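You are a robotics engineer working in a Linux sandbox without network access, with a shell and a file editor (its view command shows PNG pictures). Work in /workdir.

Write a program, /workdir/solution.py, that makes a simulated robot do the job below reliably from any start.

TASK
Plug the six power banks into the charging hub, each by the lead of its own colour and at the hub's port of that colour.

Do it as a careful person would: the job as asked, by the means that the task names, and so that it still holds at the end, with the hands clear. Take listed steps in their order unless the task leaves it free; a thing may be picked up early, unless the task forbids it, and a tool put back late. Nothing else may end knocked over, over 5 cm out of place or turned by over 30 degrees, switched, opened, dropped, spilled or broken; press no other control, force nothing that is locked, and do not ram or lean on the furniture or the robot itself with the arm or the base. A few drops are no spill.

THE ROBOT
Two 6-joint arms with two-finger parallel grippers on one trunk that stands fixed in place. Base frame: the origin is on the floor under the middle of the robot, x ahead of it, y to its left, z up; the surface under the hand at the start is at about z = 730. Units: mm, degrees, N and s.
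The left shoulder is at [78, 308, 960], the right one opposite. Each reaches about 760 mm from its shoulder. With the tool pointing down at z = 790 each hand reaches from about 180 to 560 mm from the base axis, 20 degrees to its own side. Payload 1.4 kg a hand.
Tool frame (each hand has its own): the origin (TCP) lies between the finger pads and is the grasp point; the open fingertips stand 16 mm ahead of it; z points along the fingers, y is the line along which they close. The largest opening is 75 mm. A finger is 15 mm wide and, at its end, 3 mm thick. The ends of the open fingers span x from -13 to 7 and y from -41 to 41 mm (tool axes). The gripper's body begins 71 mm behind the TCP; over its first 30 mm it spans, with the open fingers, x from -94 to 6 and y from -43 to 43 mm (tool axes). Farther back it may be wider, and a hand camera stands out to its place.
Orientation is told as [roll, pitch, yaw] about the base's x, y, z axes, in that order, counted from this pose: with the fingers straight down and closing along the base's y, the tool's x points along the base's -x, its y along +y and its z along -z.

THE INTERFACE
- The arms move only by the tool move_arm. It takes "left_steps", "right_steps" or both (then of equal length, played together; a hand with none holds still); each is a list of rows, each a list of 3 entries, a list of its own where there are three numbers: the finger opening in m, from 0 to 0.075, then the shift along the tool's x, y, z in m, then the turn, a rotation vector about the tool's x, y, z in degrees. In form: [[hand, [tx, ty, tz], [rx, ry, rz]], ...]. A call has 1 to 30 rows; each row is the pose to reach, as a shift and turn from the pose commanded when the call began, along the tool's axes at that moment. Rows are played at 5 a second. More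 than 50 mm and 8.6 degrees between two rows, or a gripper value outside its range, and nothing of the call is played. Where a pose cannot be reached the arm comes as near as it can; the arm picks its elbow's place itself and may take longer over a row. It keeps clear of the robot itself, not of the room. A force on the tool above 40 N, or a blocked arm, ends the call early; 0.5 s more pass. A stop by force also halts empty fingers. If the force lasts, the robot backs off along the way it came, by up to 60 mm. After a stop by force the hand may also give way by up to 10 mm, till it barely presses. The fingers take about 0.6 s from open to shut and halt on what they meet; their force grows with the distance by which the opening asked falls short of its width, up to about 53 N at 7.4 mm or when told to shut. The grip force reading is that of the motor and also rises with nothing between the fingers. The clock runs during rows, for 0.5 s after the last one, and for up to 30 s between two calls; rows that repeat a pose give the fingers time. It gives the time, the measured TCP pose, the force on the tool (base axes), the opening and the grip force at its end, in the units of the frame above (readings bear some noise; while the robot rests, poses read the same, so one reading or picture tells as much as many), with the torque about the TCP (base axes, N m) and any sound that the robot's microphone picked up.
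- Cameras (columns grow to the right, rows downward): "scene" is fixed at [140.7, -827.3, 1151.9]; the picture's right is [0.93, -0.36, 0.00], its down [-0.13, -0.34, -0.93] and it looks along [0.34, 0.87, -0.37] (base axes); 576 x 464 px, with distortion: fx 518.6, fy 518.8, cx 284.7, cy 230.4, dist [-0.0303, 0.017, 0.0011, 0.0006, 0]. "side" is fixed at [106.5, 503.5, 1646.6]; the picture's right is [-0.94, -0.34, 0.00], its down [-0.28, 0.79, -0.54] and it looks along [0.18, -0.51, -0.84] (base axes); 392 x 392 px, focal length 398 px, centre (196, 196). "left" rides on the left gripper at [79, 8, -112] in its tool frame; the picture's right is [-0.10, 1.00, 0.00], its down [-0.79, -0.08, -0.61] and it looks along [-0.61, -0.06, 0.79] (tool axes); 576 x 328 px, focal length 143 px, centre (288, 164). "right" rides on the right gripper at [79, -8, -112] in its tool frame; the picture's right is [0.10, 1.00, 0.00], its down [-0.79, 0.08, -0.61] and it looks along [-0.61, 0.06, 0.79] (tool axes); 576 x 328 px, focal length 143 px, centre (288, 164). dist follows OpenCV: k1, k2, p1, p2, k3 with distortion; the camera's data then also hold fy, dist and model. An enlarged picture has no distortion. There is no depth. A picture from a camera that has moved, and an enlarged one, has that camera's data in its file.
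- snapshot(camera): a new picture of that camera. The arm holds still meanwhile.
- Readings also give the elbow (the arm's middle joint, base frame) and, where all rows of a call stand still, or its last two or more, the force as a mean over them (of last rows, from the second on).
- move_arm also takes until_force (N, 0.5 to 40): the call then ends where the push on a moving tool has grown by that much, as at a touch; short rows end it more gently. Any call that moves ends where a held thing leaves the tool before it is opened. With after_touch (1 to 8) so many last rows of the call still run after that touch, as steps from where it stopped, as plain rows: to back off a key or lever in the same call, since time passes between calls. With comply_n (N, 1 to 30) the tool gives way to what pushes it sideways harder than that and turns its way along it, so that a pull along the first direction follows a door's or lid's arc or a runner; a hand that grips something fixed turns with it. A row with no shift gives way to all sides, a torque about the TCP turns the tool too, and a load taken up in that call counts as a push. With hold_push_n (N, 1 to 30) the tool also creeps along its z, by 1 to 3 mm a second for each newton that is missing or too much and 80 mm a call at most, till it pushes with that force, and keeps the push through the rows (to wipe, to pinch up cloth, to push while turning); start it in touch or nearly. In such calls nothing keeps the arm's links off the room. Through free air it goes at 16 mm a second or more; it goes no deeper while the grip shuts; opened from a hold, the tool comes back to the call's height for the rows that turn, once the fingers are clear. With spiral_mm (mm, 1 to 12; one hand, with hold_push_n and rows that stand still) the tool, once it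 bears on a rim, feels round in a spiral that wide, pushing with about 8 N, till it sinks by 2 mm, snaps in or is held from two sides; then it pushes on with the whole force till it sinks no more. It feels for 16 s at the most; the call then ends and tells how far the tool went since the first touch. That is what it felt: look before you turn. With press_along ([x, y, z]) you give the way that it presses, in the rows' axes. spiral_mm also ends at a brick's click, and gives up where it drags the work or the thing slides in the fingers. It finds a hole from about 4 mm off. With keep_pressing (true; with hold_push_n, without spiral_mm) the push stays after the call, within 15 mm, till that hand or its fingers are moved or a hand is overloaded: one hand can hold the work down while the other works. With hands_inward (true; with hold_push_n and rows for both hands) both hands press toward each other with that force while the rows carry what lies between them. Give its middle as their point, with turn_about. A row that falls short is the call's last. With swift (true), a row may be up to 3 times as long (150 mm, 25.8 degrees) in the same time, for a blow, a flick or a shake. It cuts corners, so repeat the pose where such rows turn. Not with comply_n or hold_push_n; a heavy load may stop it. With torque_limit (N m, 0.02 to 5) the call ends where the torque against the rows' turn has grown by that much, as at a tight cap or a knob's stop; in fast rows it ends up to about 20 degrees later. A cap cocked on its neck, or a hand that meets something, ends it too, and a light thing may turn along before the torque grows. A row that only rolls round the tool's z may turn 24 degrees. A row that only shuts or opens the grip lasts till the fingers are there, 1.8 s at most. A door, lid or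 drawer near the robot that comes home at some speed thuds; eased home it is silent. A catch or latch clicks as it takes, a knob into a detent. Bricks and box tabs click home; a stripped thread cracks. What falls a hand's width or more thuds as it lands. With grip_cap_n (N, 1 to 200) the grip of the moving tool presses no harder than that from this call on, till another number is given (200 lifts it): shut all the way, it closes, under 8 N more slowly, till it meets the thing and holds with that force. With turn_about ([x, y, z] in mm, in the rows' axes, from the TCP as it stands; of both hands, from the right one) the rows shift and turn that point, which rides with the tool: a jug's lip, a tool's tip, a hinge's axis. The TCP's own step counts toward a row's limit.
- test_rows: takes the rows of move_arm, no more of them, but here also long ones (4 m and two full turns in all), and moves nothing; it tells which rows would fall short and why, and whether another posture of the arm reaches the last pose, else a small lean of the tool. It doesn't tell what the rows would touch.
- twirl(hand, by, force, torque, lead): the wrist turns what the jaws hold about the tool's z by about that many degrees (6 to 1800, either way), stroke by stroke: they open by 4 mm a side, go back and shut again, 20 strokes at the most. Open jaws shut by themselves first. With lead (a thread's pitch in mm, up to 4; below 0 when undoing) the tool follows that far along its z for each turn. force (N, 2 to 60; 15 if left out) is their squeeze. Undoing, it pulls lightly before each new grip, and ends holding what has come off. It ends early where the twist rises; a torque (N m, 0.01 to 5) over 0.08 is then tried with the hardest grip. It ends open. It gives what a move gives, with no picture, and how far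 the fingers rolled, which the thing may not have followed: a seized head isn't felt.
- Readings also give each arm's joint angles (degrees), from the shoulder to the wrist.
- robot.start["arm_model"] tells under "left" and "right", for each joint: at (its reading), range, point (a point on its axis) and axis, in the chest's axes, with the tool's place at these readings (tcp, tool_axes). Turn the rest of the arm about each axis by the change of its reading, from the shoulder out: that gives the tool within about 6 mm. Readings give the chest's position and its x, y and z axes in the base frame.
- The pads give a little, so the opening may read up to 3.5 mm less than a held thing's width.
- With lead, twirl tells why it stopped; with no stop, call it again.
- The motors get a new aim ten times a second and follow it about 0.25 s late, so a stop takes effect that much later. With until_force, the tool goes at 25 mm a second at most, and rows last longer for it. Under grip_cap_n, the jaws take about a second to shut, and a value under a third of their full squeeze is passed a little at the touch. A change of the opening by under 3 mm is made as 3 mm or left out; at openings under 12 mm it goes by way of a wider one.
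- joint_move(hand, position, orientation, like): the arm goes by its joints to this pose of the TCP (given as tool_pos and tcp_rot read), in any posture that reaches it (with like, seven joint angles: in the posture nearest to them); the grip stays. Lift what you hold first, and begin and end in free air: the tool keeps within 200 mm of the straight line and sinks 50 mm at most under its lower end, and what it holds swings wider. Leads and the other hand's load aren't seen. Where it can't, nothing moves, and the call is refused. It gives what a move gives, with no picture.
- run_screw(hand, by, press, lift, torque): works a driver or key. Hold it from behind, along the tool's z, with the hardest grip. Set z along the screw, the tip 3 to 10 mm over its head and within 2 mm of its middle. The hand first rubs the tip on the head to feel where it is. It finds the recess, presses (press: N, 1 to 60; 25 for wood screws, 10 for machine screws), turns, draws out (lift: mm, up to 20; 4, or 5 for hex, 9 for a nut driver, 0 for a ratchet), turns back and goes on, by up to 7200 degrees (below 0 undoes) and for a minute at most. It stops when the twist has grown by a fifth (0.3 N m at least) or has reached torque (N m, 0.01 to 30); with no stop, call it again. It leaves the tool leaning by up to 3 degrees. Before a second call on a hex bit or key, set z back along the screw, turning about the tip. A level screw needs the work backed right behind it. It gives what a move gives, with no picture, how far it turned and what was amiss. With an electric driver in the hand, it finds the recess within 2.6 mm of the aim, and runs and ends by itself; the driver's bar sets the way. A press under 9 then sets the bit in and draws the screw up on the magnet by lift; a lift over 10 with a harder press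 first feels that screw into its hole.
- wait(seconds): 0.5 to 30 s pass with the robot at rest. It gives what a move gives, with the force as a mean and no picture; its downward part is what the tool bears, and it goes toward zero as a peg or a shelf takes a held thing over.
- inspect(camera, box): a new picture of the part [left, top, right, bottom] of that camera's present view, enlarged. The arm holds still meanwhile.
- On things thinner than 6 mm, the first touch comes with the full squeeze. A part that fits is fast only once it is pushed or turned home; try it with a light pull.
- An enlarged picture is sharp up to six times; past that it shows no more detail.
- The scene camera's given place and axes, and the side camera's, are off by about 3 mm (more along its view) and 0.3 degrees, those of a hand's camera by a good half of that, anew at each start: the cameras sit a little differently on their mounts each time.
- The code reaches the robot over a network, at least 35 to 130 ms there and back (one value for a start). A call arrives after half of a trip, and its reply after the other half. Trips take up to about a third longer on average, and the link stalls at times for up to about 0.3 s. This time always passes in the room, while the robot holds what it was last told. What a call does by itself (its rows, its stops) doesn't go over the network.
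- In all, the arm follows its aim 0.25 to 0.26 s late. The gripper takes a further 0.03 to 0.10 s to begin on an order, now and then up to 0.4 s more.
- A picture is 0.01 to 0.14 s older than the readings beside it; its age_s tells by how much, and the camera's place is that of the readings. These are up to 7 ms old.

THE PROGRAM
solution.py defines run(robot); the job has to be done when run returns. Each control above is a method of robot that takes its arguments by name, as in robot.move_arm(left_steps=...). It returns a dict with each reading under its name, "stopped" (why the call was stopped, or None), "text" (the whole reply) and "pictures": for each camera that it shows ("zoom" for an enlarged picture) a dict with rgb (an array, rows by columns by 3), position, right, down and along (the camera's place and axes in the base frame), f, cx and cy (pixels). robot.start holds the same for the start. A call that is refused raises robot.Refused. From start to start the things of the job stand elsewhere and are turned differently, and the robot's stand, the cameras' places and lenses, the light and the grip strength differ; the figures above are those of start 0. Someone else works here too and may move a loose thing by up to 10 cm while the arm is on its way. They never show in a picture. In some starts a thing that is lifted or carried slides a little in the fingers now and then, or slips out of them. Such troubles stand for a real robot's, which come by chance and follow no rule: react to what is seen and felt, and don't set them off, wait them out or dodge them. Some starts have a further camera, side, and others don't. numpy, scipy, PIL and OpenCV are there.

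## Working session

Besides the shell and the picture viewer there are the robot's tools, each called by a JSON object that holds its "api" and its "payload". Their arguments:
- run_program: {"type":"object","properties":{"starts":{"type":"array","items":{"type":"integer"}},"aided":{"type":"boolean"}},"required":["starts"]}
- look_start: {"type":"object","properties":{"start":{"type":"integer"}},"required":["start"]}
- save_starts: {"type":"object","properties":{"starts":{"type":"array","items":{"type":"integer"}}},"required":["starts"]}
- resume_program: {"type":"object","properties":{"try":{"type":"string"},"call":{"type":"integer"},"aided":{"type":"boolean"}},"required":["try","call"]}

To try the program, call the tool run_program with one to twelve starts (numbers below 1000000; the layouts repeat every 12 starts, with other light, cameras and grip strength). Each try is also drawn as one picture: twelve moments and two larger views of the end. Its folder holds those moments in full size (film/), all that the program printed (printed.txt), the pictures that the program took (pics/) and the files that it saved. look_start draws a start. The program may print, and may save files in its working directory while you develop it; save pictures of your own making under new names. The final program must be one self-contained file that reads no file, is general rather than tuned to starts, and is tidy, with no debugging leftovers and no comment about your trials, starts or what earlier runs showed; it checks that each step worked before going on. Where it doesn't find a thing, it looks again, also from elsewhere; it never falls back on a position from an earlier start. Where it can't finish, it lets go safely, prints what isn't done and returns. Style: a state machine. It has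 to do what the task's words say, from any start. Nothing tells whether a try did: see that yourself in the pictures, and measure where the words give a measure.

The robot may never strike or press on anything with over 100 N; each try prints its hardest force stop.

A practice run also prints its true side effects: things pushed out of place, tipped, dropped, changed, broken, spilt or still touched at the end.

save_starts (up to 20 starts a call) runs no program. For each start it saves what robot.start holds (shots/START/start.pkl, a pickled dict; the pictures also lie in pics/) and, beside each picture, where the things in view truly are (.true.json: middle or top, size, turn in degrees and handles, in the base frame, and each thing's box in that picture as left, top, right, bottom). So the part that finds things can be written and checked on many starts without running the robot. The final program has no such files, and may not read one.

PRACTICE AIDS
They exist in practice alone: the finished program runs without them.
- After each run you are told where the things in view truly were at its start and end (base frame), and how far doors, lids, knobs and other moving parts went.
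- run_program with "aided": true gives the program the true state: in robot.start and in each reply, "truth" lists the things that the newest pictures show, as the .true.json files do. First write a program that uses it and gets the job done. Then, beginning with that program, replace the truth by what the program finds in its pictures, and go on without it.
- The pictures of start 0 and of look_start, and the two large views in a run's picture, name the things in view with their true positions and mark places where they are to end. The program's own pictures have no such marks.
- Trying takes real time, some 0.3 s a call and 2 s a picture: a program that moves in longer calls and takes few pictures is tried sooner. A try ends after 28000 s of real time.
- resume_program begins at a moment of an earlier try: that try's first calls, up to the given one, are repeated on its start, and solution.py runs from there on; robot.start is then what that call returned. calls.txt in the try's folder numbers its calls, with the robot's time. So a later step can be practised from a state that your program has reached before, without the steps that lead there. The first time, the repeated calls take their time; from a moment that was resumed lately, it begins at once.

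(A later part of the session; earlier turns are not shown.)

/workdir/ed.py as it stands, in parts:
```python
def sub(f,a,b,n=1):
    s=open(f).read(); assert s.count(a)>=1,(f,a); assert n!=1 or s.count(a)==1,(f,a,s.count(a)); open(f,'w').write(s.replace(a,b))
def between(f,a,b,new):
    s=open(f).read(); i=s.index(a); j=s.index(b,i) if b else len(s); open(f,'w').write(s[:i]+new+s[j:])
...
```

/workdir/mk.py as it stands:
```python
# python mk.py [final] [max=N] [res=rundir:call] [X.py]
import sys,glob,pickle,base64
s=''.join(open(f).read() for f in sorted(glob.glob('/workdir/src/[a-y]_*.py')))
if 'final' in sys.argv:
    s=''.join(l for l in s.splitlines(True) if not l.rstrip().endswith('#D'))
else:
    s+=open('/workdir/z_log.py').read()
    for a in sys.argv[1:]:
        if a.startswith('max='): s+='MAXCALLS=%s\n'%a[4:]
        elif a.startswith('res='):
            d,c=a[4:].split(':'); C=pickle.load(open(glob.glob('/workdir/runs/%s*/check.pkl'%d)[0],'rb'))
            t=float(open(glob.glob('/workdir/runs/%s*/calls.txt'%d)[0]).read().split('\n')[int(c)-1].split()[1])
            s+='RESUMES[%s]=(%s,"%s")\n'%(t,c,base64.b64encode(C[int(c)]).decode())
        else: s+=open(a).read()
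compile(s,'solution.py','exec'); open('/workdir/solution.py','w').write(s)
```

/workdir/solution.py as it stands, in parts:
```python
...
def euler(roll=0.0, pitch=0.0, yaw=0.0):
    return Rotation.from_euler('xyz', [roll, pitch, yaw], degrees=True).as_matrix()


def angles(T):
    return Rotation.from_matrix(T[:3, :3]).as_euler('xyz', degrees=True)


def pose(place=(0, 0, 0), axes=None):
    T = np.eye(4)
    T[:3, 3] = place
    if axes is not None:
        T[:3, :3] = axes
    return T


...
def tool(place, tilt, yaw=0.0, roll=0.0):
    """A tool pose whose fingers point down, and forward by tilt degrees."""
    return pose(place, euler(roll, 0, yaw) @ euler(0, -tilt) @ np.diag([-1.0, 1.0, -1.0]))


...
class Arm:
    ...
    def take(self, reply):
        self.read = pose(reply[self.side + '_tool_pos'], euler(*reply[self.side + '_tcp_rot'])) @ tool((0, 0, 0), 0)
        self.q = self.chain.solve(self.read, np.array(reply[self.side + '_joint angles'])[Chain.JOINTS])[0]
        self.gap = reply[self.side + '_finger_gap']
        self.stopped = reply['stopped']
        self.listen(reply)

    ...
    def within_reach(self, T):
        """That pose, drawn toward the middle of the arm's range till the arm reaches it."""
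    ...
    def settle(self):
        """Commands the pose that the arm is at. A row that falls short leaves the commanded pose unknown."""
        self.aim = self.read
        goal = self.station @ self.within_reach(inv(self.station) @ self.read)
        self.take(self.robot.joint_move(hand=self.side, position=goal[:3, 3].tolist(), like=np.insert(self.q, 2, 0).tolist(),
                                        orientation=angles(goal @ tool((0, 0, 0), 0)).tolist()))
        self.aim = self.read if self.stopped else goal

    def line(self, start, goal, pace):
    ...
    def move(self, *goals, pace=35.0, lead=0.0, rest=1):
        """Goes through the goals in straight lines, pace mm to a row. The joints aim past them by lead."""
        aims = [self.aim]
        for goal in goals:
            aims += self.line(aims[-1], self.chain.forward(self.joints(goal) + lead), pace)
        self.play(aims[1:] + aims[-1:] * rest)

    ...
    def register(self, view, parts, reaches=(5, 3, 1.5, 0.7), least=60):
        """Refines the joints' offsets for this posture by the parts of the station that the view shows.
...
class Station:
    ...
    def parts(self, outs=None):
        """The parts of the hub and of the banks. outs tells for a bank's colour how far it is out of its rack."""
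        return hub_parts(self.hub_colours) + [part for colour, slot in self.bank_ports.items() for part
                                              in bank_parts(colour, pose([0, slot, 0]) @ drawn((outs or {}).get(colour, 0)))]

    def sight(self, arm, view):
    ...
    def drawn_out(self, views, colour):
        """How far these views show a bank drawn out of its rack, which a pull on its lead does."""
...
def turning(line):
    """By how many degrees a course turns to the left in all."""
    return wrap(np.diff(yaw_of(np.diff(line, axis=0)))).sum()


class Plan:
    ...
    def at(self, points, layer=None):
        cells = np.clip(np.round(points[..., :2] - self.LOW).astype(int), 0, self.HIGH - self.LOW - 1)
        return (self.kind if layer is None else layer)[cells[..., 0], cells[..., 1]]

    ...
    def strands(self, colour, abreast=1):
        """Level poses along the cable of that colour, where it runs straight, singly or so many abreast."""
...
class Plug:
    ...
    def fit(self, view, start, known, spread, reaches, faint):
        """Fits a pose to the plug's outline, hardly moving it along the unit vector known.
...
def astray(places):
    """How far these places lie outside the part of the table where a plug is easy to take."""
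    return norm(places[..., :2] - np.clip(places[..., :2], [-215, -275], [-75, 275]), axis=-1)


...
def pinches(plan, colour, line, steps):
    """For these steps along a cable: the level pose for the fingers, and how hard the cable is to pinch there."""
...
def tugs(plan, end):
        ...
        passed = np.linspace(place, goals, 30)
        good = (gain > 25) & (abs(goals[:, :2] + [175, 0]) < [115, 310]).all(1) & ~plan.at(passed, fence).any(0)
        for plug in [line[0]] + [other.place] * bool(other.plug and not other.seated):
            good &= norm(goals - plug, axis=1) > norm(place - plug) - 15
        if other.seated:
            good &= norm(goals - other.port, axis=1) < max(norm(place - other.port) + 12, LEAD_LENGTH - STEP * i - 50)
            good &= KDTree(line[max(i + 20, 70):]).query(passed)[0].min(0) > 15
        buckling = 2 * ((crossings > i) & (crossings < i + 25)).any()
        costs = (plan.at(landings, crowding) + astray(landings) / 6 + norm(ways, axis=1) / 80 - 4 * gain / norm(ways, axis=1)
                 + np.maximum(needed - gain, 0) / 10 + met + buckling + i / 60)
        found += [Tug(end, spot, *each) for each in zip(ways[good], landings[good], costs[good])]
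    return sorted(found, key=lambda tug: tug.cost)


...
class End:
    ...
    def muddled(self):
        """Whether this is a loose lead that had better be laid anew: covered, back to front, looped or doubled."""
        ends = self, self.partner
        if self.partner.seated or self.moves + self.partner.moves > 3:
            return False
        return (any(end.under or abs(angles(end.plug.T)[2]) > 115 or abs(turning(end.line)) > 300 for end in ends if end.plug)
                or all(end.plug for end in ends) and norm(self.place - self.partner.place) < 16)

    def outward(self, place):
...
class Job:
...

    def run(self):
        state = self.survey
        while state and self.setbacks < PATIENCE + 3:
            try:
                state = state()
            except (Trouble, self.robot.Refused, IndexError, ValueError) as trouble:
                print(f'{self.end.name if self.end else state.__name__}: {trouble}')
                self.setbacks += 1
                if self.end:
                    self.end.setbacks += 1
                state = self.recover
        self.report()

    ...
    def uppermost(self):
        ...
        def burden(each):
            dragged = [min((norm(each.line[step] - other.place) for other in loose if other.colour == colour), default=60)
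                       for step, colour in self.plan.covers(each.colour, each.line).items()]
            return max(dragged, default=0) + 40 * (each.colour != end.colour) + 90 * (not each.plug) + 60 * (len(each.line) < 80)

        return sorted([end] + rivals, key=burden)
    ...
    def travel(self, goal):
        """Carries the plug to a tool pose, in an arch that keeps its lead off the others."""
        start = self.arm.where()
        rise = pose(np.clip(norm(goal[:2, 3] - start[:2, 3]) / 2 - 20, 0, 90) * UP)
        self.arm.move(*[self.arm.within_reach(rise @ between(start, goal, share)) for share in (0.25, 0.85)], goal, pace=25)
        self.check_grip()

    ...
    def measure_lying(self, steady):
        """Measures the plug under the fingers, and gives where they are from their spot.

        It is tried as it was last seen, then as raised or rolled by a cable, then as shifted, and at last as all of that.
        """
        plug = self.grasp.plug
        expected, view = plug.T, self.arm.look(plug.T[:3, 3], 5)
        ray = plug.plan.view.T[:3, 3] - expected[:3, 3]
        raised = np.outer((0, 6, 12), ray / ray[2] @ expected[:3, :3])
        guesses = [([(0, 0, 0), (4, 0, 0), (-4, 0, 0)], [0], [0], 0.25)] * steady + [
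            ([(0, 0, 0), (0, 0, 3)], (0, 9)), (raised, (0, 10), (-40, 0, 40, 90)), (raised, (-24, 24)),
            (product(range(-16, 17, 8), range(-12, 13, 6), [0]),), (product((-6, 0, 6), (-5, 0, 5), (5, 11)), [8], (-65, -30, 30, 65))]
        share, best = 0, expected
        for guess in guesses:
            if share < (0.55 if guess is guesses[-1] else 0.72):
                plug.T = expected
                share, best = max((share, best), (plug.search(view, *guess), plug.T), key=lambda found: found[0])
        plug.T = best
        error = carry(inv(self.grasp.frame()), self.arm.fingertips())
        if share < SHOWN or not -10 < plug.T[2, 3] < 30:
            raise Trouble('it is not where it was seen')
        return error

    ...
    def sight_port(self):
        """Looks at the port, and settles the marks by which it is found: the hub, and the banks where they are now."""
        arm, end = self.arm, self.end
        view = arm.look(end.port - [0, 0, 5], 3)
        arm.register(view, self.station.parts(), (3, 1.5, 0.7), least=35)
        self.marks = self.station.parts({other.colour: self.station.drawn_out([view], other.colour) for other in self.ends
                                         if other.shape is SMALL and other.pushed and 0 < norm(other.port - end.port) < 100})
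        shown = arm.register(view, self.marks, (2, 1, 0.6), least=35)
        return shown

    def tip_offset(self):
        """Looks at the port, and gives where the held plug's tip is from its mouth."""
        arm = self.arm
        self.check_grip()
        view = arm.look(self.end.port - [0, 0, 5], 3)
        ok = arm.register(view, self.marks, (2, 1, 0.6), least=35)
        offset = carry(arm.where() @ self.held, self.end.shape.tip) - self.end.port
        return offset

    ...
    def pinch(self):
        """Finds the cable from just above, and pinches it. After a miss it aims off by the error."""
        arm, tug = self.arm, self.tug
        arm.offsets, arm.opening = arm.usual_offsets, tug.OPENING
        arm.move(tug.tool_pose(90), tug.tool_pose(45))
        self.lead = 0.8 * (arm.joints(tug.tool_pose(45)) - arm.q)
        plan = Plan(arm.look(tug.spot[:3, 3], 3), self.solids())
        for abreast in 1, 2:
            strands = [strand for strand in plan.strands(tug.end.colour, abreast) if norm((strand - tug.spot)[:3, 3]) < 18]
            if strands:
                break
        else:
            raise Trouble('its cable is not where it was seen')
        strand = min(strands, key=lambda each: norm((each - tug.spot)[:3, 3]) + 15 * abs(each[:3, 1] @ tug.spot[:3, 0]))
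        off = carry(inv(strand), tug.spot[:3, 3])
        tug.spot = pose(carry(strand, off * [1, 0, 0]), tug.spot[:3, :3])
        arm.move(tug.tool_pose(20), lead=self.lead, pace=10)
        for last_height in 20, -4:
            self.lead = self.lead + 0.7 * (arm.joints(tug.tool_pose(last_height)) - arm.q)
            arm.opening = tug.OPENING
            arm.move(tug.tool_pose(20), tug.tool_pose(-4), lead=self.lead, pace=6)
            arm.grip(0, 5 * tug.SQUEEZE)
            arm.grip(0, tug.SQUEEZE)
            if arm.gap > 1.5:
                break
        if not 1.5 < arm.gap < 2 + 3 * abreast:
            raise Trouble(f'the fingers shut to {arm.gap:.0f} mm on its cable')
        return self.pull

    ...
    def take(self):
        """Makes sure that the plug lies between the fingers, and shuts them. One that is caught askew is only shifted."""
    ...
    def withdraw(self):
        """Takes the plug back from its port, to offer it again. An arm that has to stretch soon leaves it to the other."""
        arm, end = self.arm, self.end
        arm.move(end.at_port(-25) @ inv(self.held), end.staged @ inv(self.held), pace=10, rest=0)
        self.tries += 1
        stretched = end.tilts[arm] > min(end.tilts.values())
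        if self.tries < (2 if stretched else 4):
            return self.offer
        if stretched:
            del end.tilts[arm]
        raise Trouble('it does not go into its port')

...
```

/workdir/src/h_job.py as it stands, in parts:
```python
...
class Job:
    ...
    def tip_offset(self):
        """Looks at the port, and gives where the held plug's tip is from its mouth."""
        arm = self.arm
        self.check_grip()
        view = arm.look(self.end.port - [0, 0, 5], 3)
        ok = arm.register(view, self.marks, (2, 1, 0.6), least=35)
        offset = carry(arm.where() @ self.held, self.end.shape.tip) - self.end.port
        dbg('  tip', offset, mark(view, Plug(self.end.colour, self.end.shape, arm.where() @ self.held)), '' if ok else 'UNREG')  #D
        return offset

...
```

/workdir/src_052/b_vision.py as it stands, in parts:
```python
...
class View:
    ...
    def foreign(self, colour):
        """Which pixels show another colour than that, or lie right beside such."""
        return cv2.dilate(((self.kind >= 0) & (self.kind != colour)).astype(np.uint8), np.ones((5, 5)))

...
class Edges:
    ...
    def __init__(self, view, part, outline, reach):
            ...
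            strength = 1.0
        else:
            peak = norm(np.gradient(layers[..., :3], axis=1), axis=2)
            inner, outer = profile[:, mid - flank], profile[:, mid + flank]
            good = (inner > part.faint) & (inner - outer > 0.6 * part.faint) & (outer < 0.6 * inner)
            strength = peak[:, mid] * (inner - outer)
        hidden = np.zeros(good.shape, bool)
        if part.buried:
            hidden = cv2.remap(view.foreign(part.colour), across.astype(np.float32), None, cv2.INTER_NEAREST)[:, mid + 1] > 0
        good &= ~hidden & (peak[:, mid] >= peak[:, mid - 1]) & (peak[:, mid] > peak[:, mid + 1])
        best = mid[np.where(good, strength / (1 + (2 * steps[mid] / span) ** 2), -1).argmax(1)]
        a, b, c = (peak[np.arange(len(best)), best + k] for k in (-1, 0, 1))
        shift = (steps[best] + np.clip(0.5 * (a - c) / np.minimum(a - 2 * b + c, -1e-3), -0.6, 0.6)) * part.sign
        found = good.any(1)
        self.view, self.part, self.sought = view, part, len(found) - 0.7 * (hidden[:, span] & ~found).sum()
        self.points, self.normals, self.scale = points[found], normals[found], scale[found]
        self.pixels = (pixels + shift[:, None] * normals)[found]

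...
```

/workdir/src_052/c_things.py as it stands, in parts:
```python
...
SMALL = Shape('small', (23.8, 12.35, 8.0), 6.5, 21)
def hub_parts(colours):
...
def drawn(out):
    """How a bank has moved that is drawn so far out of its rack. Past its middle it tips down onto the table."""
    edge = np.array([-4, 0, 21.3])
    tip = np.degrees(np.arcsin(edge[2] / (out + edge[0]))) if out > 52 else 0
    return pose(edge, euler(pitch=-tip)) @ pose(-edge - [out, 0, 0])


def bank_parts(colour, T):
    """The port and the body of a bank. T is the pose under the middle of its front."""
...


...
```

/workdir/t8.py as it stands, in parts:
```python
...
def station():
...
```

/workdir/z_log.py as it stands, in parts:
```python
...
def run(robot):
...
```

```bash
cd /workdir && cat src/f_plugs.py
```

```text
# ---------------------------------------------------------------- plugs on the table

UP = np.array([0, 0, 1.0])
ABOUT = pose(axes=euler(yaw=180))
EITHER_WAY = pose(), ABOUT
STEP = 4.0
SHOWN = 0.45  # the share of its outline by which a plug counts as seen


def turning(line):
    """By how many degrees a course turns to the left in all."""
    return wrap(np.diff(yaw_of(np.diff(line, axis=0)))).sum()


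class Plan:
    """The table as seen from straight above, one mm to a cell: the colour of what lies on it.

    What the view hides is filled in from an earlier plan. plugged are the colours of leads with an end in a port.
    """
    LOW, HIGH = np.array([-400, -420]), np.array([0, 400])

    def __init__(self, view, solids, plugged=(), earlier=None):
        x, y = np.mgrid[self.LOW[0]:self.HIGH[0], self.LOW[1]:self.HIGH[1]]
        self.view = view
        self.kind = self.seen = view.kinds_at(np.stack([x, y, np.full_like(x, 4)], -1), solids)
        if earlier:
            self.kind = np.where(self.seen == UNSEEN, earlier.kind, self.seen)
        self.plugged = np.isin(self.kind, plugged)
        self.raised = self.plugged * np.interp(x, [-110, -60], [0, 1]).astype(np.float32)

    def at(self, points, layer=None):
        cells = np.clip(np.round(points[..., :2] - self.LOW).astype(int), 0, self.HIGH - self.LOW - 1)
        return (self.kind if layer is None else layer)[cells[..., 0], cells[..., 1]]

    def crowding(self, colour):
        """For each cell, how much the other leads would be in the way of taking a plug of that colour there."""
        others = (self.kind != colour) * (0.5 * (self.kind >= 0) + 0.5 * self.plugged + self.raised)
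        others = np.where(self.kind == UNSEEN, 0.08, others)
        return 20 * (cv2.blur(others, (45, 49)) + cv2.blur(others, (21, 35)))

    def density(self, mask, radius):
        return cv2.GaussianBlur(mask.astype(np.float32), (0, 0), radius)

    def lumps(self, colour):
        """Places where that colour is wider than a cable, but narrower than a cloth."""
        mask = (self.seen == colour).astype(np.float32)
        seen = cv2.blur((self.seen != UNSEEN).astype(np.float32), (61, 61))
        density = self.density(mask, 3.5) * (cv2.blur(mask, (61, 61)) < 0.42 * seen)
        for _ in range(12):
            cell = np.unravel_index(density.argmax(), density.shape)
            if density[cell] < 0.68:
                return
            cv2.circle(density, (int(cell[1]), int(cell[0])), 15, 0, -1)
            yield self.LOW + cell

    def strands(self, colour, abreast=1):
        """Level poses along the cable of that colour, where it runs straight, singly or so many abreast."""
        own = np.argwhere(self.kind == colour) + self.LOW
        found = []
        for near in KDTree(own).query_ball_point(own[np.unique(own // 7, axis=0, return_index=True)[1]], 11):
            if 45 < len(near) < 135 * abreast:
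                (thin, long), axes = np.linalg.eigh(np.cov(own[near].T))
                if thin < 3.4 * abreast ** 2 and long > 26:
                    found.append(pose([*own[near].mean(0), 0], euler(yaw=wrap(yaw_of(axes[:, 1]), 180))))
        return found

    def follow(self, colour, start):
        """Follows the cable of that colour from a level pose backward, also under other cables.

        Gives a place for every step of its course, as far as it shows.
        """
        worth = cv2.GaussianBlur((self.kind == colour) - 1.0 * (self.kind == BARE), (0, 0), 1) - 0.1
        bends = np.arange(-24, 25, 6)
        paths, yaws, scores, peaks = start[None, None, :3, 3], angles(start)[2:] + 180, np.zeros(1), np.zeros(1)
        best = 0, paths[0]
        while len(paths) and paths.shape[1] < LEAD_LENGTH / STEP:
            parents, bend = np.repeat(np.arange(len(paths)), len(bends)), np.tile(bends, len(paths))
            yaws = yaws[parents] + bend
            places = paths[parents, -1] + STEP * heading(yaws)
            scores = scores[parents] + self.at(places, worth) - (bend / 26) ** 2
            peaks = np.maximum(peaks[parents], scores)
            order = np.flatnonzero(scores > peaks - 4)
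            order = order[np.argsort(-scores[order])]
            cell = (places[order, 0] // 2 * 1000 + places[order, 1] // 2) * 100 + yaws[order] % 360 // 12
            keep = order[np.sort(np.unique(cell, return_index=True)[1])[:800]]
            paths = np.concatenate([paths[parents[keep]], places[keep, None]], 1)
            yaws, scores, peaks = yaws[keep], scores[keep], peaks[keep]
            if len(keep) and scores[0] > best[0]:
                best = scores[0], paths[0]
        return best[1]

    def covers(self, colour, line):
        """The steps of a cable's course at which another cable lies on it, each with that cable's colour."""
        found = {}
        for i, (a, b) in enumerate(zip(line, line[1:])):
            frame = pose(a, euler(yaw=yaw_of(b - a)))
            around = self.at(cells(frame, (-12, 12), (-12, 12))[2])
            for kinds in self.at(cells(frame, (0, STEP - 1), (-3, 3))[2]):
                others = kinds[(kinds >= 0) & (kinds != colour)]
                if len(others) >= 3 and (kinds == colour).sum() <= 1:
                    other = np.bincount(others).argmax()
                    if (around == other).sum() > 45:
                        found[i] = other
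        return found

    def course(self, colour):
        """The longest stretch of the cable of that colour that can be followed."""
        strands = self.strands(colour) or self.strands(colour, 2)
        return max((np.r_[self.follow(colour, spot @ ABOUT)[:0:-1], self.follow(colour, spot)]
                    for spot in strands[::len(strands) // 8 + 1]),
                   key=lambda line: (self.at(line) == colour).sum(), default=np.zeros((0, 3)))

    def best_lay(self, colour, shape, middle):
        """The pose near middle at which a plug of that shape explains the colours best, and its score."""
        length, width = shape.half[:2]
        along = np.linspace(-length + 2, length - 2, 7)
        body = [(u, v) for u in along for v in np.linspace(-width + 1.2, width - 1.2, 4)]
        beside = [(u, v) for u in along for v in (-width - 3.5, width + 3.5)]
        beside += [(-length - u, v) for u in (5, 8) for v in (-6, 6)]
        ahead = [(length + u, v) for u in (5, 7, 9) for v in (-3, 0, 3)]
        cable = [(-length - u, 0) for u in (3, 5, 7, 9, 11, 13)]
        groups = ((body, 1.0), (beside, -0.7), (ahead, -0.4), (cable, 0.4))
        points = np.concatenate([group for group, _ in groups])
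        weights = np.concatenate([np.full(len(group), weight / len(group)) for group, weight in groups])
        yaws = np.arange(-180, 180, 7.5)
        turned = points @ turn(np.outer(yaws, [0, 0, 1]))[:, :2, :2].transpose(0, 2, 1)
        places = middle + np.mgrid[-9:10:1.5, -9:10:1.5].reshape(2, -1).T
        kinds = self.at(places[:, None, None] + turned, self.seen)
        scores = np.where(kinds == colour, 1.0, np.where(kinds == BARE, 0.0, 0.4)) @ weights
        place, yaw = np.unravel_index(scores.argmax(), scores.shape)
        return pose([*places[place], shape.half[2]], euler(yaw=yaws[yaw])), scores.max()

    def plugs(self, colour):
        """The plugs of that colour, surest first."""
        found = []
        for middle in self.lumps(colour):
            for shape in (LARGE, SMALL):
                T, score = self.best_lay(colour, shape, middle)
                if score > 0.8:
                    plug = Plug(colour, shape, T)
                    plug.T, share = plug.fit(self.view, T, UP, [3, 3, 6, 4, 3, 8], (3, 2, 1.2, 0.8), faint=0.25)
                    plug.trust, plug.plan = share + score / 2, self
                    found.append(plug)
        kept = []
        for plug in sorted(found, key=lambda plug: -plug.trust):
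            if plug.trust > 0.9 and all(norm(plug.T[:3, 3] - other.T[:3, 3]) > 14 for other in kept):
                kept.append(plug)
        return kept


class Plug:
    def __init__(self, colour, shape, T, lying=True):
        self.colour, self.shape, self.T, self.lying, self.trust, self.plan = colour, shape, T, lying, 0.0, None

    def fit(self, view, start, known, spread, reaches, faint):
        """Fits a pose to the plug's outline, hardly moving it along the unit vector known.

        Gives the pose, and the share of the outline that was found. A finger hides a held plug's nearer side.
        """
        def place(x, _=None):
            return pose(x[:3] - 0.9 * known * (known @ x[:3])) @ start @ pose(axes=turn(x[3:]))

        def shown(points):
            inset = self.shape.half - points * [-1, np.sign(carry(inv(start), view.T[:3, 3])[1]), 0]
            return self.lying | (inset[:, 0] < 3) | (inset[:, 1] > 2.5)

        fit = Fit([view], [Part(self.shape.body, self.colour, False, shown, faint, self.lying)], place, spread, reaches)
        return place(fit.x), fit.share

    def contrast(self, view, T):
        """How much more of the plug's colour lies inside its outline than just outside."""
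        tint = np.clip((view.layers(self.colour)[..., 3] - 0.04) / 0.08, 0, 1)
        corners = np.clip(view.project(carry(T, self.shape.body)), -2e3, 2e3).astype(np.int32)
        inside = cv2.fillConvexPoly(np.zeros(tint.shape, np.uint8), cv2.convexHull(corners), 1)
        size = 2 * round(2 * view.f / norm(T[:3, 3] - view.T[:3, 3])) + 1
        ring = cv2.dilate(inside, np.ones((size, size))) - inside
        shown = 1 - self.lying * view.foreign(self.colour)
        return cv2.mean(tint, inside * shown)[0] - cv2.mean(tint, ring * shown)[0]

    def search(self, view, shifts, pitches=(0,), rolls=(0,), freedom=1.0):
        """Measures the pose in a near view, trying it shifted and turned. Gives the share of the outline found.

        A lying plug's height, roll and pitch are as free as freedom says.
        A held plug keeps its distance, and stays square to the fingers.
        """
        ray = self.T[:3, 3] - view.T[:3, 3]
        known = (1 - freedom) * UP if self.lying else ray / norm(ray)
        spread = [4, 4, 4] + ([2 * freedom, 5 * freedom, 3] if self.lying else [0.3, 5, 0.3])
        found = []
        for shift, pitch, roll in product(shifts, pitches, rolls):
            T, share = self.fit(view, self.T @ pose(shift, euler(roll, pitch)), known, spread, (4, 2.5, 1.5, 0.8, 0.5), 0.09)
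            change = norm(T[:3, 3] - self.T[:3, 3]) + norm(turn_of(inv(self.T) @ T) * [0.2, 1, 1]) / 2
            found.append((share + self.contrast(view, T) - change / 80, share, T))
        _, share, T = max(found, key=lambda each: each[0])
        if share >= SHOWN:
            self.T = T
        return share
```

```bash
cd /workdir && sed -n 160,178p src/b_vision.py; cat > ed52.py <<'E'
from ed import *
sub(B,'self.view, self.part, self.sought = view, part, len(found)','self.view, self.sought = view, len(found)')
sub(H,'''        ok = arm.register(view, self.marks, (2, 1, 0.6), least=35)
''','''        arm.register(view, self.marks, (2, 1, 0.6), least=35)
''')
sub(H,""", '' if ok else 'UNREG')  #D""",")  #D")
sub(D,'''        self.take(self.robot.joint_move(hand=self.side, position=goal[:3, 3].tolist(), like=np.insert(self.q, 2, 0).tolist(),
                                        orientation=angles(goal @ tool((0, 0, 0), 0)).tolist()))
''','''        self.take(self.robot.joint_move(hand=self.side, position=goal[:3, 3].tolist(),
                                        orientation=angles(goal @ tool((0, 0, 0), 0)).tolist(),
                                        like=np.insert(self.q, 2, 0).tolist()))
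''')
sub(E,'''        return hub_parts(self.hub_colours) + [part for colour, slot in self.bank_ports.items() for part
                                              in bank_parts(colour, pose([0, slot, 0]) @ drawn((outs or {}).get(colour, 0)))]
''','''        parts = hub_parts(self.hub_colours)
        for colour, slot in self.bank_ports.items():
            parts += bank_parts(colour, pose([0, slot, 0]) @ drawn((outs or {}).get(colour, 0)))
        return parts
''')
sub(F,'''            T, share = self.fit(view, self.T @ pose(shift, euler(roll, pitch)), known, spread, (4, 2.5, 1.5, 0.8, 0.5), 0.09)
''','''            start = self.T @ pose(shift, euler(roll, pitch))
            T, share = self.fit(view, start, known, spread, (4, 2.5, 1.5, 0.8, 0.5), faint=0.09)
''')
sub(G,'''        costs = (plan.at(landings, crowding) + astray(landings) / 6 + norm(ways, axis=1) / 80 - 4 * gain / norm(ways, axis=1)
''','''        costs = (plan.at(landings, crowding) + astray(landings) / 6 + lengths / 80 - 4 * gain / lengths
''')
sub(G,'''    found = []
    for i, spot, met in pinches(plan, colour, line, range(max(12''','''    lengths, found = norm(ways, axis=1), []
    for i, spot, met in pinches(plan, colour, line, range(max(12''')
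sub(H,'''        return (any(end.under or abs(angles(end.plug.T)[2]) > 115 or abs(turning(end.line)) > 300 for end in ends if end.plug)
                or all(end.plug for end in ends) and norm(self.place - self.partner.place) < 16)
''','''        seen = [end for end in ends if end.plug]
        return (any(end.under or abs(angles(end.plug.T)[2]) > 115 or abs(turning(end.line)) > 300 for end in seen)
                or len(seen) == 2 and norm(self.place - self.partner.place) < 16)
''')
sub(H,'''            return max(dragged, default=0) + 40 * (each.colour != end.colour) + 90 * (not each.plug) + 60 * (len(each.line) < 80)
''','''            doubt = 90 * (not each.plug) + 60 * (len(each.line) < 80)
            return max(dragged, default=0) + 40 * (each.colour != end.colour) + doubt
''')
sub(H,'''        self.arm.move(*[self.arm.within_reach(rise @ between(start, goal, share)) for share in (0.25, 0.85)], goal, pace=25)
''','''        arch = [self.arm.within_reach(rise @ between(start, goal, share)) for share in (0.25, 0.85)]
        self.arm.move(*arch, goal, pace=25)
''')
sub(H,'''            (product(range(-16, 17, 8), range(-12, 13, 6), [0]),), (product(''','''            (product(range(-16, 17, 8), range(-12, 13, 6), [0]),),
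            (product(''')
sub(H,'''        self.marks = self.station.parts({other.colour: self.station.drawn_out([view], other.colour) for other in self.ends
                                         if other.shape is SMALL and other.pushed and 0 < norm(other.port - end.port) < 100})
''','''        near = [other.colour for other in self.ends
                if other.shape is SMALL and other.pushed and 0 < norm(other.port - end.port) < 100]
        self.marks = self.station.parts({colour: self.station.drawn_out([view], colour) for colour in near})
''')
sub(H,'''            strands = [strand for strand in plan.strands(tug.end.colour, abreast) if norm((strand - tug.spot)[:3, 3]) < 18]
''','''            strands = [each for each in plan.strands(tug.end.colour, abreast) if norm((each - tug.spot)[:3, 3]) < 18]
''')
sub(H,'to offer it again. An arm that has to stretch soon leaves it to the other.','to offer it again. A stretched arm soon leaves it to the other.')
sub(B,'''            hidden = cv2.remap(view.foreign(part.colour), across.astype(np.float32), None, cv2.INTER_NEAREST)[:, mid + 1] > 0
''','''            foreign = cv2.remap(view.foreign(part.colour), across.astype(np.float32), None, cv2.INTER_NEAREST)
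            hidden = foreign[:, mid + 1] > 0
''')
E
cat ed.py | head -20; python ed52.py; grep -n "foreign" src/b_vision.py; grep -n "def hub_parts" -A8 src/c_things.py | tail -3; python dry.py | tail -1; python mk.py final; python lint.py; awk 'length>122' solution.py | wc -l
```

```text
            good = peak[:, mid] - ground > 5 + 0.08 * ground
            strength = 1.0
        else:
            peak = norm(np.gradient(layers[..., :3], axis=1), axis=2)
            inner, outer = profile[:, mid - flank], profile[:, mid + flank]
            good = (inner > part.faint) & (inner - outer > 0.6 * part.faint) & (outer < 0.6 * inner)
            strength = peak[:, mid] * (inner - outer)
        hidden = np.zeros(good.shape, bool)
        if part.buried:
            hidden = cv2.remap(view.foreign(part.colour), across.astype(np.float32), None, cv2.INTER_NEAREST)[:, mid + 1] > 0
        good &= ~hidden & (peak[:, mid] >= peak[:, mid - 1]) & (peak[:, mid] > peak[:, mid + 1])
        best = mid[np.where(good, strength / (1 + (2 * steps[mid] / span) ** 2), -1).argmax(1)]
        a, b, c = (peak[np.arange(len(best)), best + k] for k in (-1, 0, 1))
        shift = (steps[best] + np.clip(0.5 * (a - c) / np.minimum(a - 2 * b + c, -1e-3), -0.6, 0.6)) * part.sign
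        found = good.any(1)
        self.view, self.part, self.sought = view, part, len(found) - 0.7 * (hidden[:, span] & ~found).sum()
        self.points, self.normals, self.scale = points[found], normals[found], scale[found]
        self.pixels = (pixels + shift[:, None] * normals)[found]

def sub(f,a,b,n=1):
    s=open(f).read(); assert s.count(a)>=1,(f,a); assert n!=1 or s.count(a)==1,(f,a,s.count(a)); open(f,'w').write(s.replace(a,b))
def between(f,a,b,new):
    s=open(f).read(); i=s.index(a); j=s.index(b,i) if b else len(s); open(f,'w').write(s[:i]+new+s[j:])
A,B,C,D,E,F,G,H=['/workdir/src/'+n+'.py' for n in 'a_geom b_vision c_things d_arm e_survey f_plugs g_grasp h_job'.split()]
45:    def foreign(self, colour):
169:            foreign = cv2.remap(view.foreign(part.colour), across.astype(np.float32), None, cv2.INTER_NEAREST)
170:            hidden = foreign[:, mid + 1] > 0
36-    return parts
37-
38-
{'scan': 15, 'choose': 14, 'study': 10, 'T: it is not where it was seen': 1, 'recover': 11, 'trace': 11, 'pinch': 10, 'T: its cable is not where it w': 8, 'hover': 2, 'descend': 2, 'take': 2, 'lift': 2, 'pull': 2, 'T: its cable slipped out of th': 2, 'shift': 1}
unused local path arm
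attrs never read set()
undefined set()
0
```

```bash
cd /workdir && grep -n "MAXCALLS\|class \|raise\|except" z_log.py dry.py; python - <<'E'
from ed import *
sub(H,'''    def run(self):
        state = self.survey
''','''    def run(self):
        """Steps through the states. Whatever goes wrong in one of them, the arm gets clear and looks again."""
        state = self.survey
''')
sub(H,'except (Trouble, self.robot.Refused, IndexError, ValueError) as trouble:','except Exception as trouble:')
E
python dry.py | tail -1; python mk.py final; python lint.py; cp -r src src_053; cp solution.py final_053.py; md5sum solution.py
```

```text
z_log.py:20:class Spy:
z_log.py:26:            if CALLS[0]>MAXCALLS: raise SystemExit
z_log.py:29:class _P(pickle.Pickler):
z_log.py:52:            class U(pickle.Unpickler):
z_log.py:56:            if MORE: globals()['MAXCALLS']=CALLS[0]+MORE
z_log.py:60:    except SystemExit: dbg('MAXCALLS')
z_log.py:61:    except Exception: dbg(traceback.format_exc()); print('CRASH',traceback.format_exc()[-400:])
z_log.py:65:RESUMES={}; MAXCALLS=4000; EXPERIMENT=None
dry.py:1:# dry run of the state machine on logged pictures, to catch exceptions
dry.py:6:class Stop(Exception): pass
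dry.py:9:    if sum(seen.values())>N[0]: raise Stop
dry.py:39:    except Stop: pass
dry.py:40:    except Exception: traceback.print_exc()
{'scan': 15, 'choose': 14, 'study': 10, 'T: it is not where it was seen': 1, 'recover': 11, 'trace': 11, 'pinch': 10, 'T: its cable is not where it w': 8, 'hover': 2, 'descend': 2, 'take': 2, 'lift': 2, 'pull': 2, 'T: its cable slipped out of th': 2, 'shift': 1}
unused local path arm
attrs never read set()
undefined set()
320d364e334a79d6f37e53d230c03692  solution.py
```

{"api": "run_program", "payload": {"starts": [53,54,55,56,57,58]}}

```text
start 53: the program ran to its end; ended at 770 s after 636 calls; force stops 0; side effects: none; picture: runs/053_start53/film.png
truly, at the start (base frame, mm): orange lead middle [239.0, 294.0, 732.0]; orange large plug middle [361.0, 270.0, 734.0], turned -91.0 degrees; orange small plug middle [361.0, 314.0, 734.0], turned -91.0 degrees; red lead middle [288.0, 166.0, 732.0]; red large plug middle [396.0, 227.0, 734.0], turned -71.0 degrees; red small plug middle [410.0, 186.0, 734.0], turned -71.0 degrees; blue lead middle [368.0, 87.0, 732.0]; blue large plug middle [489.0, 60.0, 734.0], turned -92.0 degrees; blue small plug middle [491.0, 104.0, 734.0], turned -92.0 degrees; yellow lead middle [326.0, 17.0, 732.0]; yellow large plug middle [450.0, 7.0, 734.0], turned -105.0 degrees; yellow small plug middle [439.0, -36.0, 734.0], turned -105.0 degrees; purple lead middle [344.0, -177.0, 734.0]; purple large plug middle [460.0, -136.0, 734.0], turned -64.0 degrees; purple small plug middle [440.0, -97.0, 734.0], turned -62.0 degrees; green lead middle [270.0, -218.0, 732.0]
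truly, at the end (base frame, mm): orange lead middle [410.0, -104.0, 747.0]; orange large plug middle [517.0, -40.0, 764.0], turned -90.0 degrees; orange small plug middle [518.0, -170.0, 764.0], turned -90.0 degrees; red lead middle [433.0, 190.0, 747.0]; red large plug middle [517.0, 68.0, 764.0], turned -90.0 degrees; red small plug middle [517.0, 315.0, 764.0], turned -89.0 degrees; blue lead middle [427.0, -10.0, 747.0]; blue large plug middle [517.0, 104.0, 764.0], turned -90.0 degrees; blue small plug middle [518.0, -125.0, 764.0], turned -90.0 degrees; yellow lead middle [428.0, 111.0, 745.0]; yellow large plug middle [518.0, -4.0, 764.0], turned -90.0 degrees; yellow small plug middle [518.0, 225.0, 764.0], turned -90.0 degrees; purple lead middle [435.0, -91.0, 746.0]; purple large plug middle [517.0, 32.0, 764.0], turned -90.0 degrees; purple small plug middle [518.0, -215.0, 764.0], turned -90.0 degrees; green lead middle [408.0, 202.0, 747.0]
All six banks are plugged into the hub.

start 54: the program ran to its end; ended at 998 s after 711 calls; force stops 0; side effects: none; picture: runs/053_start54/film.png
truly, at the start (base frame, mm): orange lead middle [274.0, 305.0, 732.0]; orange large plug middle [394.0, 335.0, 734.0], turned -66.0 degrees; orange small plug middle [376.0, 375.0, 734.0], turned -66.0 degrees; red lead middle [256.0, 165.0, 732.0]; red large plug middle [378.0, 193.0, 734.0], turned -87.0 degrees; red small plug middle [379.0, 149.0, 734.0], turned -87.0 degrees; blue lead middle [373.0, 150.0, 732.0]; blue large plug middle [497.0, 136.0, 734.0], turned -86.0 degrees; blue small plug middle [493.0, 180.0, 734.0], turned -86.0 degrees; yellow lead middle [290.0, 56.0, 732.0]; yellow large plug middle [413.0, 75.0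, 734.0], turned -91.0 degrees; yellow small plug middle [412.0, 31.0, 734.0], turned -91.0 degrees; purple lead middle [305.0, -83.0, 732.0]; purple large plug middle [424.0, -51.0, 734.0], turned -64.0 degrees; purple small plug middle [405.0, -11.0, 734.0], turned -64.0 degrees; green lead middle [329.0, -182.0, 732.0]
truly, at the end (base frame, mm): orange lead middle [410.0, -53.0, 747.0]; orange large plug middle [518.0, 10.0, 764.0], turned -90.0 degrees; orange small plug middle [517.0, -120.0, 764.0], turned -90.0 degrees; red lead middle [434.0, 242.0, 745.0]; red large plug middle [517.0, 118.0, 764.0], turned -90.0 degrees; red small plug middle [518.0, 365.0, 764.0], turned -90.0 degrees; blue lead middle [429.0, 41.0, 743.0]; blue large plug middle [517.0, 154.0, 764.0], turned -90.0 degrees; blue small plug middle [518.0, -75.0, 764.0], turned -90.0 degrees; yellow lead middle [427.0, 159.0, 747.0]; yellow large plug middle [518.0, 46.0, 764.0], turned -90.0 degrees; yellow small plug middle [517.0, 275.0, 764.0], turned -90.0 degrees; purple lead middle [434.0, -42.0, 748.0]; purple large plug middle [518.0, 82.0, 764.0], turned -90.0 degrees; purple small plug middle [518.0, -165.0, 764.0], turned -90.0 degrees; green lead middle [410.0, 254.0, 746.0]
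All six banks are plugged into the hub.

start 55: the program ran to its end; ended at 1297 s after 987 calls; force stops 0; side effects: none; picture: runs/053_start55/film.png
truly, at the start (base frame, mm): orange lead middle [286.0, 275.0, 732.0]; orange large plug middle [408.0, 255.0, 734.0], turned -89.0 degrees; orange small plug middle [407.0, 299.0, 734.0], turned -89.0 degrees; red lead middle [263.0, 188.0, 734.0]; red large plug middle [387.0, 220.0, 734.0], turned -87.0 degrees; red small plug middle [382.0, 174.0, 735.0], turned -86.0 degrees; blue lead middle [318.0, 160.0, 733.0]; blue large plug middle [419.0, 86.0, 734.0], turned -116.0 degrees; blue small plug middle [437.0, 126.0, 734.0], turned -116.0 degrees; yellow lead middle [365.0, 31.0, 732.0]; yellow large plug middle [486.0, 3.0, 734.0], turned -113.0 degrees; yellow small plug middle [468.0, -37.0, 734.0], turned -113.0 degrees; purple lead middle [340.0, -87.0, 732.0]; purple large plug middle [454.0, -135.0, 734.0], turned -102.0 degrees; purple small plug middle [464.0, -92.0, 734.0], turned -103.0 degrees; green lead middle [257.0, -192.0, 732.0]
truly, at the end (base frame, mm): orange lead middle [410.0, -103.0, 747.0]; orange large plug middle [518.0, -40.0, 764.0], turned -90.0 degrees; orange small plug middle [518.0, -170.0, 764.0], turned -90.0 degrees; red lead middle [170.0, 150.0, 706.0]; red large plug middle [254.0, 215.0, 736.0], turned -67.0 degrees; red small plug middle [251.0, 235.0, 734.0], turned -38.0 degrees; blue lead middle [430.0, -11.0, 747.0]; blue large plug middle [517.0, 104.0, 764.0], turned -90.0 degrees; blue small plug middle [518.0, -125.0, 764.0], turned -90.0 degrees; yellow lead middle [428.0, 111.0, 745.0]; yellow large plug middle [517.0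, -4.0, 764.0], turned -90.0 degrees; yellow small plug middle [517.0, 225.0, 764.0], turned -90.0 degrees; purple lead middle [435.0, -91.0, 747.0]; purple large plug middle [518.0, 32.0, 764.0], turned -90.0 degrees; purple small plug middle [518.0, -215.0, 764.0], turned -90.0 degrees; green lead middle [409.0, 203.0, 747.0]
yellow large plug: it is not where it was seen
yellow large plug: the fingers shut to 1 mm on its cable
yellow large plug: it is not where it was seen
red large plug: no hand can get at it
red small plug: no hand can get at it
red small plug: no hand can get at it
red small plug: no hand can get at it
red small plug: no hand can get at it
red small plug: no hand can get at it
red small plug: no hand can get at it
red small plug: no hand can get at it
red small plug: no hand can get at it
red small plug: no hand can get at it
red small plug: no hand can get at it
red large plug: no hand can get at it
red large plug: no hand can get at it
red large plug: no hand can get at it
red large plug: no hand can get at it
red large plug: no hand can get at it
red large plug: no hand can get at it
red large plug: no hand can get at it
red large plug: no hand can get at it
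Not done. Not in their ports: red large plug, red small plug

start 56: the program ran to its end; ended at 941 s after 722 calls; force stops 0; side effects: none; picture: runs/053_start56/film.png
truly, at the start (base frame, mm): orange lead middle [267.0, 190.0, 732.0]; orange large plug middle [384.0, 232.0, 734.0], turned -60.0 degrees; orange small plug middle [361.0, 270.0, 734.0], turned -60.0 degrees; red lead middle [359.0, 219.0, 734.0]; red large plug middle [481.0, 232.0, 734.0], turned -95.0 degrees; red small plug middle [477.0, 188.0, 734.0], turned -95.0 degrees; blue lead middle [324.0, 7.0, 732.0]; blue large plug middle [441.0, 48.0, 734.0], turned -61.0 degrees; blue small plug middle [419.0, 86.0, 734.0], turned -61.0 degrees; yellow lead middle [303.0, -101.0, 732.0]; yellow large plug middle [416.0, -48.0, 734.0], turned -75.0 degrees; yellow small plug middle [427.0, -91.0, 734.0], turned -75.0 degrees; purple lead middle [378.0, -66.0, 733.0]; purple large plug middle [498.0, -88.0, 734.0], turned -88.0 degrees; purple small plug middle [496.0, -44.0, 734.0], turned -88.0 degrees; green lead middle [351.0, -176.0, 732.0]
truly, at the end (base frame, mm): orange lead middle [410.0, -154.0, 746.0]; orange large plug middle [517.0, -90.0, 764.0], turned -90.0 degrees; orange small plug middle [518.0, -221.0, 764.0], turned -90.0 degrees; red lead middle [430.0, 139.0, 758.0]; red large plug middle [517.0, 18.0, 764.0], turned -90.0 degrees; red small plug middle [518.0, 265.0, 764.0], turned -90.0 degrees; blue lead middle [438.0, -63.0, 748.0]; blue large plug middle [517.0, 54.0, 764.0], turned -90.0 degrees; blue small plug middle [517.0, -175.0, 764.0], turned -90.0 degrees; yellow lead middle [427.0, 60.0, 746.0]; yellow large plug middle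 [518.0, -54.0, 764.0], turned -90.0 degrees; yellow small plug middle [517.0, 175.0, 764.0], turned -89.0 degrees; purple lead middle [441.0, -141.0, 746.0]; purple large plug middle [517.0, -18.0, 764.0], turned -90.0 degrees; purple small plug middle [518.0, -265.0, 764.0], turned -90.0 degrees; green lead middle [409.0, 156.0, 744.0]
All six banks are plugged into the hub.

start 57: the program ran to its end; ended at 1371 s after 1181 calls; force stops 0; side effects: none; picture: runs/053_start57/film.png
truly, at the start (base frame, mm): orange lead middle [255.0, 303.0, 732.0]; orange large plug middle [369.0, 255.0, 734.0], turned -102.0 degrees; orange small plug middle [378.0, 298.0, 734.0], turned -103.0 degrees; red lead middle [255.0, 134.0, 733.0]; red large plug middle [382.0, 147.0, 734.0], turned -96.0 degrees; red small plug middle [371.0, 90.0, 734.0], turned -95.0 degrees; blue lead middle [357.0, 88.0, 732.0]; blue large plug middle [481.0, 95.0, 734.0], turned -77.0 degrees; blue small plug middle [470.0, 138.0, 734.0], turned -78.0 degrees; yellow lead middle [316.0, -43.0, 734.0]; yellow large plug middle [410.0, 26.0, 735.0], turned -65.0 degrees; yellow small plug middle [432.0, 8.0, 735.0], turned -61.0 degrees; purple lead middle [371.0, -34.0, 733.0]; purple large plug middle [473.0, -103.0, 734.0], turned -115.0 degrees; purple small plug middle [492.0, -63.0, 734.0], turned -115.0 degrees; green lead middle [248.0, -207.0, 732.0]
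truly, at the end (base frame, mm): orange lead middle [410.0, -102.0, 746.0]; orange large plug middle [518.0, -40.0, 764.0], turned -90.0 degrees; orange small plug middle [518.0, -169.0, 764.0], turned -90.0 degrees; red lead middle [434.0, 192.0, 746.0]; red large plug middle [517.0, 68.0, 764.0], turned -90.0 degrees; red small plug middle [518.0, 315.0, 764.0], turned -90.0 degrees; blue lead middle [432.0, -11.0, 746.0]; blue large plug middle [517.0, 104.0, 764.0], turned -90.0 degrees; blue small plug middle [518.0, -124.0, 764.0], turned -90.0 degrees; yellow lead middle [427.0, 109.0, 747.0]; yellow large plug middle [517.0, -4.0, 764.0], turned -90.0 degrees; yellow small plug middle [516.0, 225.0, 764.0], turned -90.0 degrees; purple lead middle [435.0, -92.0, 746.0]; purple large plug middle [517.0, 32.0, 764.0], turned -90.0 degrees; purple small plug middle [517.0, -215.0, 764.0], turned -90.0 degrees; green lead middle [401.0, 199.0, 747.0]
blue large plug: it is not where it was seen
All six banks are plugged into the hub.

start 58: the program ran to its end; ended at 1045 s after 771 calls; force stops 0; side effects: none; picture: runs/053_start58/film.png
truly, at the start (base frame, mm): orange lead middle [367.0, 261.0, 732.0]; orange large plug middle [489.0, 277.0, 734.0], turned -73.0 degrees; orange small plug middle [478.0, 320.0, 734.0], turned -72.0 degrees; red lead middle [284.0, 209.0, 733.0]; red large plug middle [402.0, 194.0, 735.0], turned -109.0 degrees; red small plug middle [398.0, 152.0, 734.0], turned -108.0 degrees; blue lead middle [354.0, 60.0, 735.0]; blue large plug middle [478.0, 73.0, 734.0], turned -75.0 degrees; blue small plug middle [464.0, 116.0, 734.0], turned -75.0 degrees; yellow lead middle [321.0, 41.0,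 732.0]; yellow large plug middle [445.0, 9.0, 734.0], turned -114.0 degrees; yellow small plug middle [417.0, -33.0, 734.0], turned -109.0 degrees; purple lead middle [332.0, -36.0, 734.0]; purple large plug middle [415.0, -129.0, 734.0], turned -128.0 degrees; purple small plug middle [441.0, -94.0, 734.0], turned -128.0 degrees; green lead middle [297.0, -275.0, 733.0]
truly, at the end (base frame, mm): orange lead middle [409.0, -102.0, 746.0]; orange large plug middle [518.0, -40.0, 764.0], turned -90.0 degrees; orange small plug middle [516.0, -170.0, 764.0], turned -90.0 degrees; red lead middle [433.0, 191.0, 747.0]; red large plug middle [517.0, 68.0, 764.0], turned -90.0 degrees; red small plug middle [517.0, 315.0, 764.0], turned -90.0 degrees; blue lead middle [427.0, -11.0, 745.0]; blue large plug middle [518.0, 104.0, 764.0], turned -90.0 degrees; blue small plug middle [517.0, -125.0, 764.0], turned -90.0 degrees; yellow lead middle [428.0, 110.0, 749.0]; yellow large plug middle [518.0, -4.0, 764.0], turned -90.0 degrees; yellow small plug middle [518.0, 225.0, 764.0], turned -90.0 degrees; purple lead middle [439.0, -95.0, 746.0]; purple large plug middle [518.0, 32.0, 764.0], turned -90.0 degrees; purple small plug middle [517.0, -215.0, 763.0], turned -91.0 degrees; green lead middle [408.0, 204.0, 747.0]
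purple small plug: the fingers shut to 0 mm on its cable
All six banks are plugged into the hub.
```

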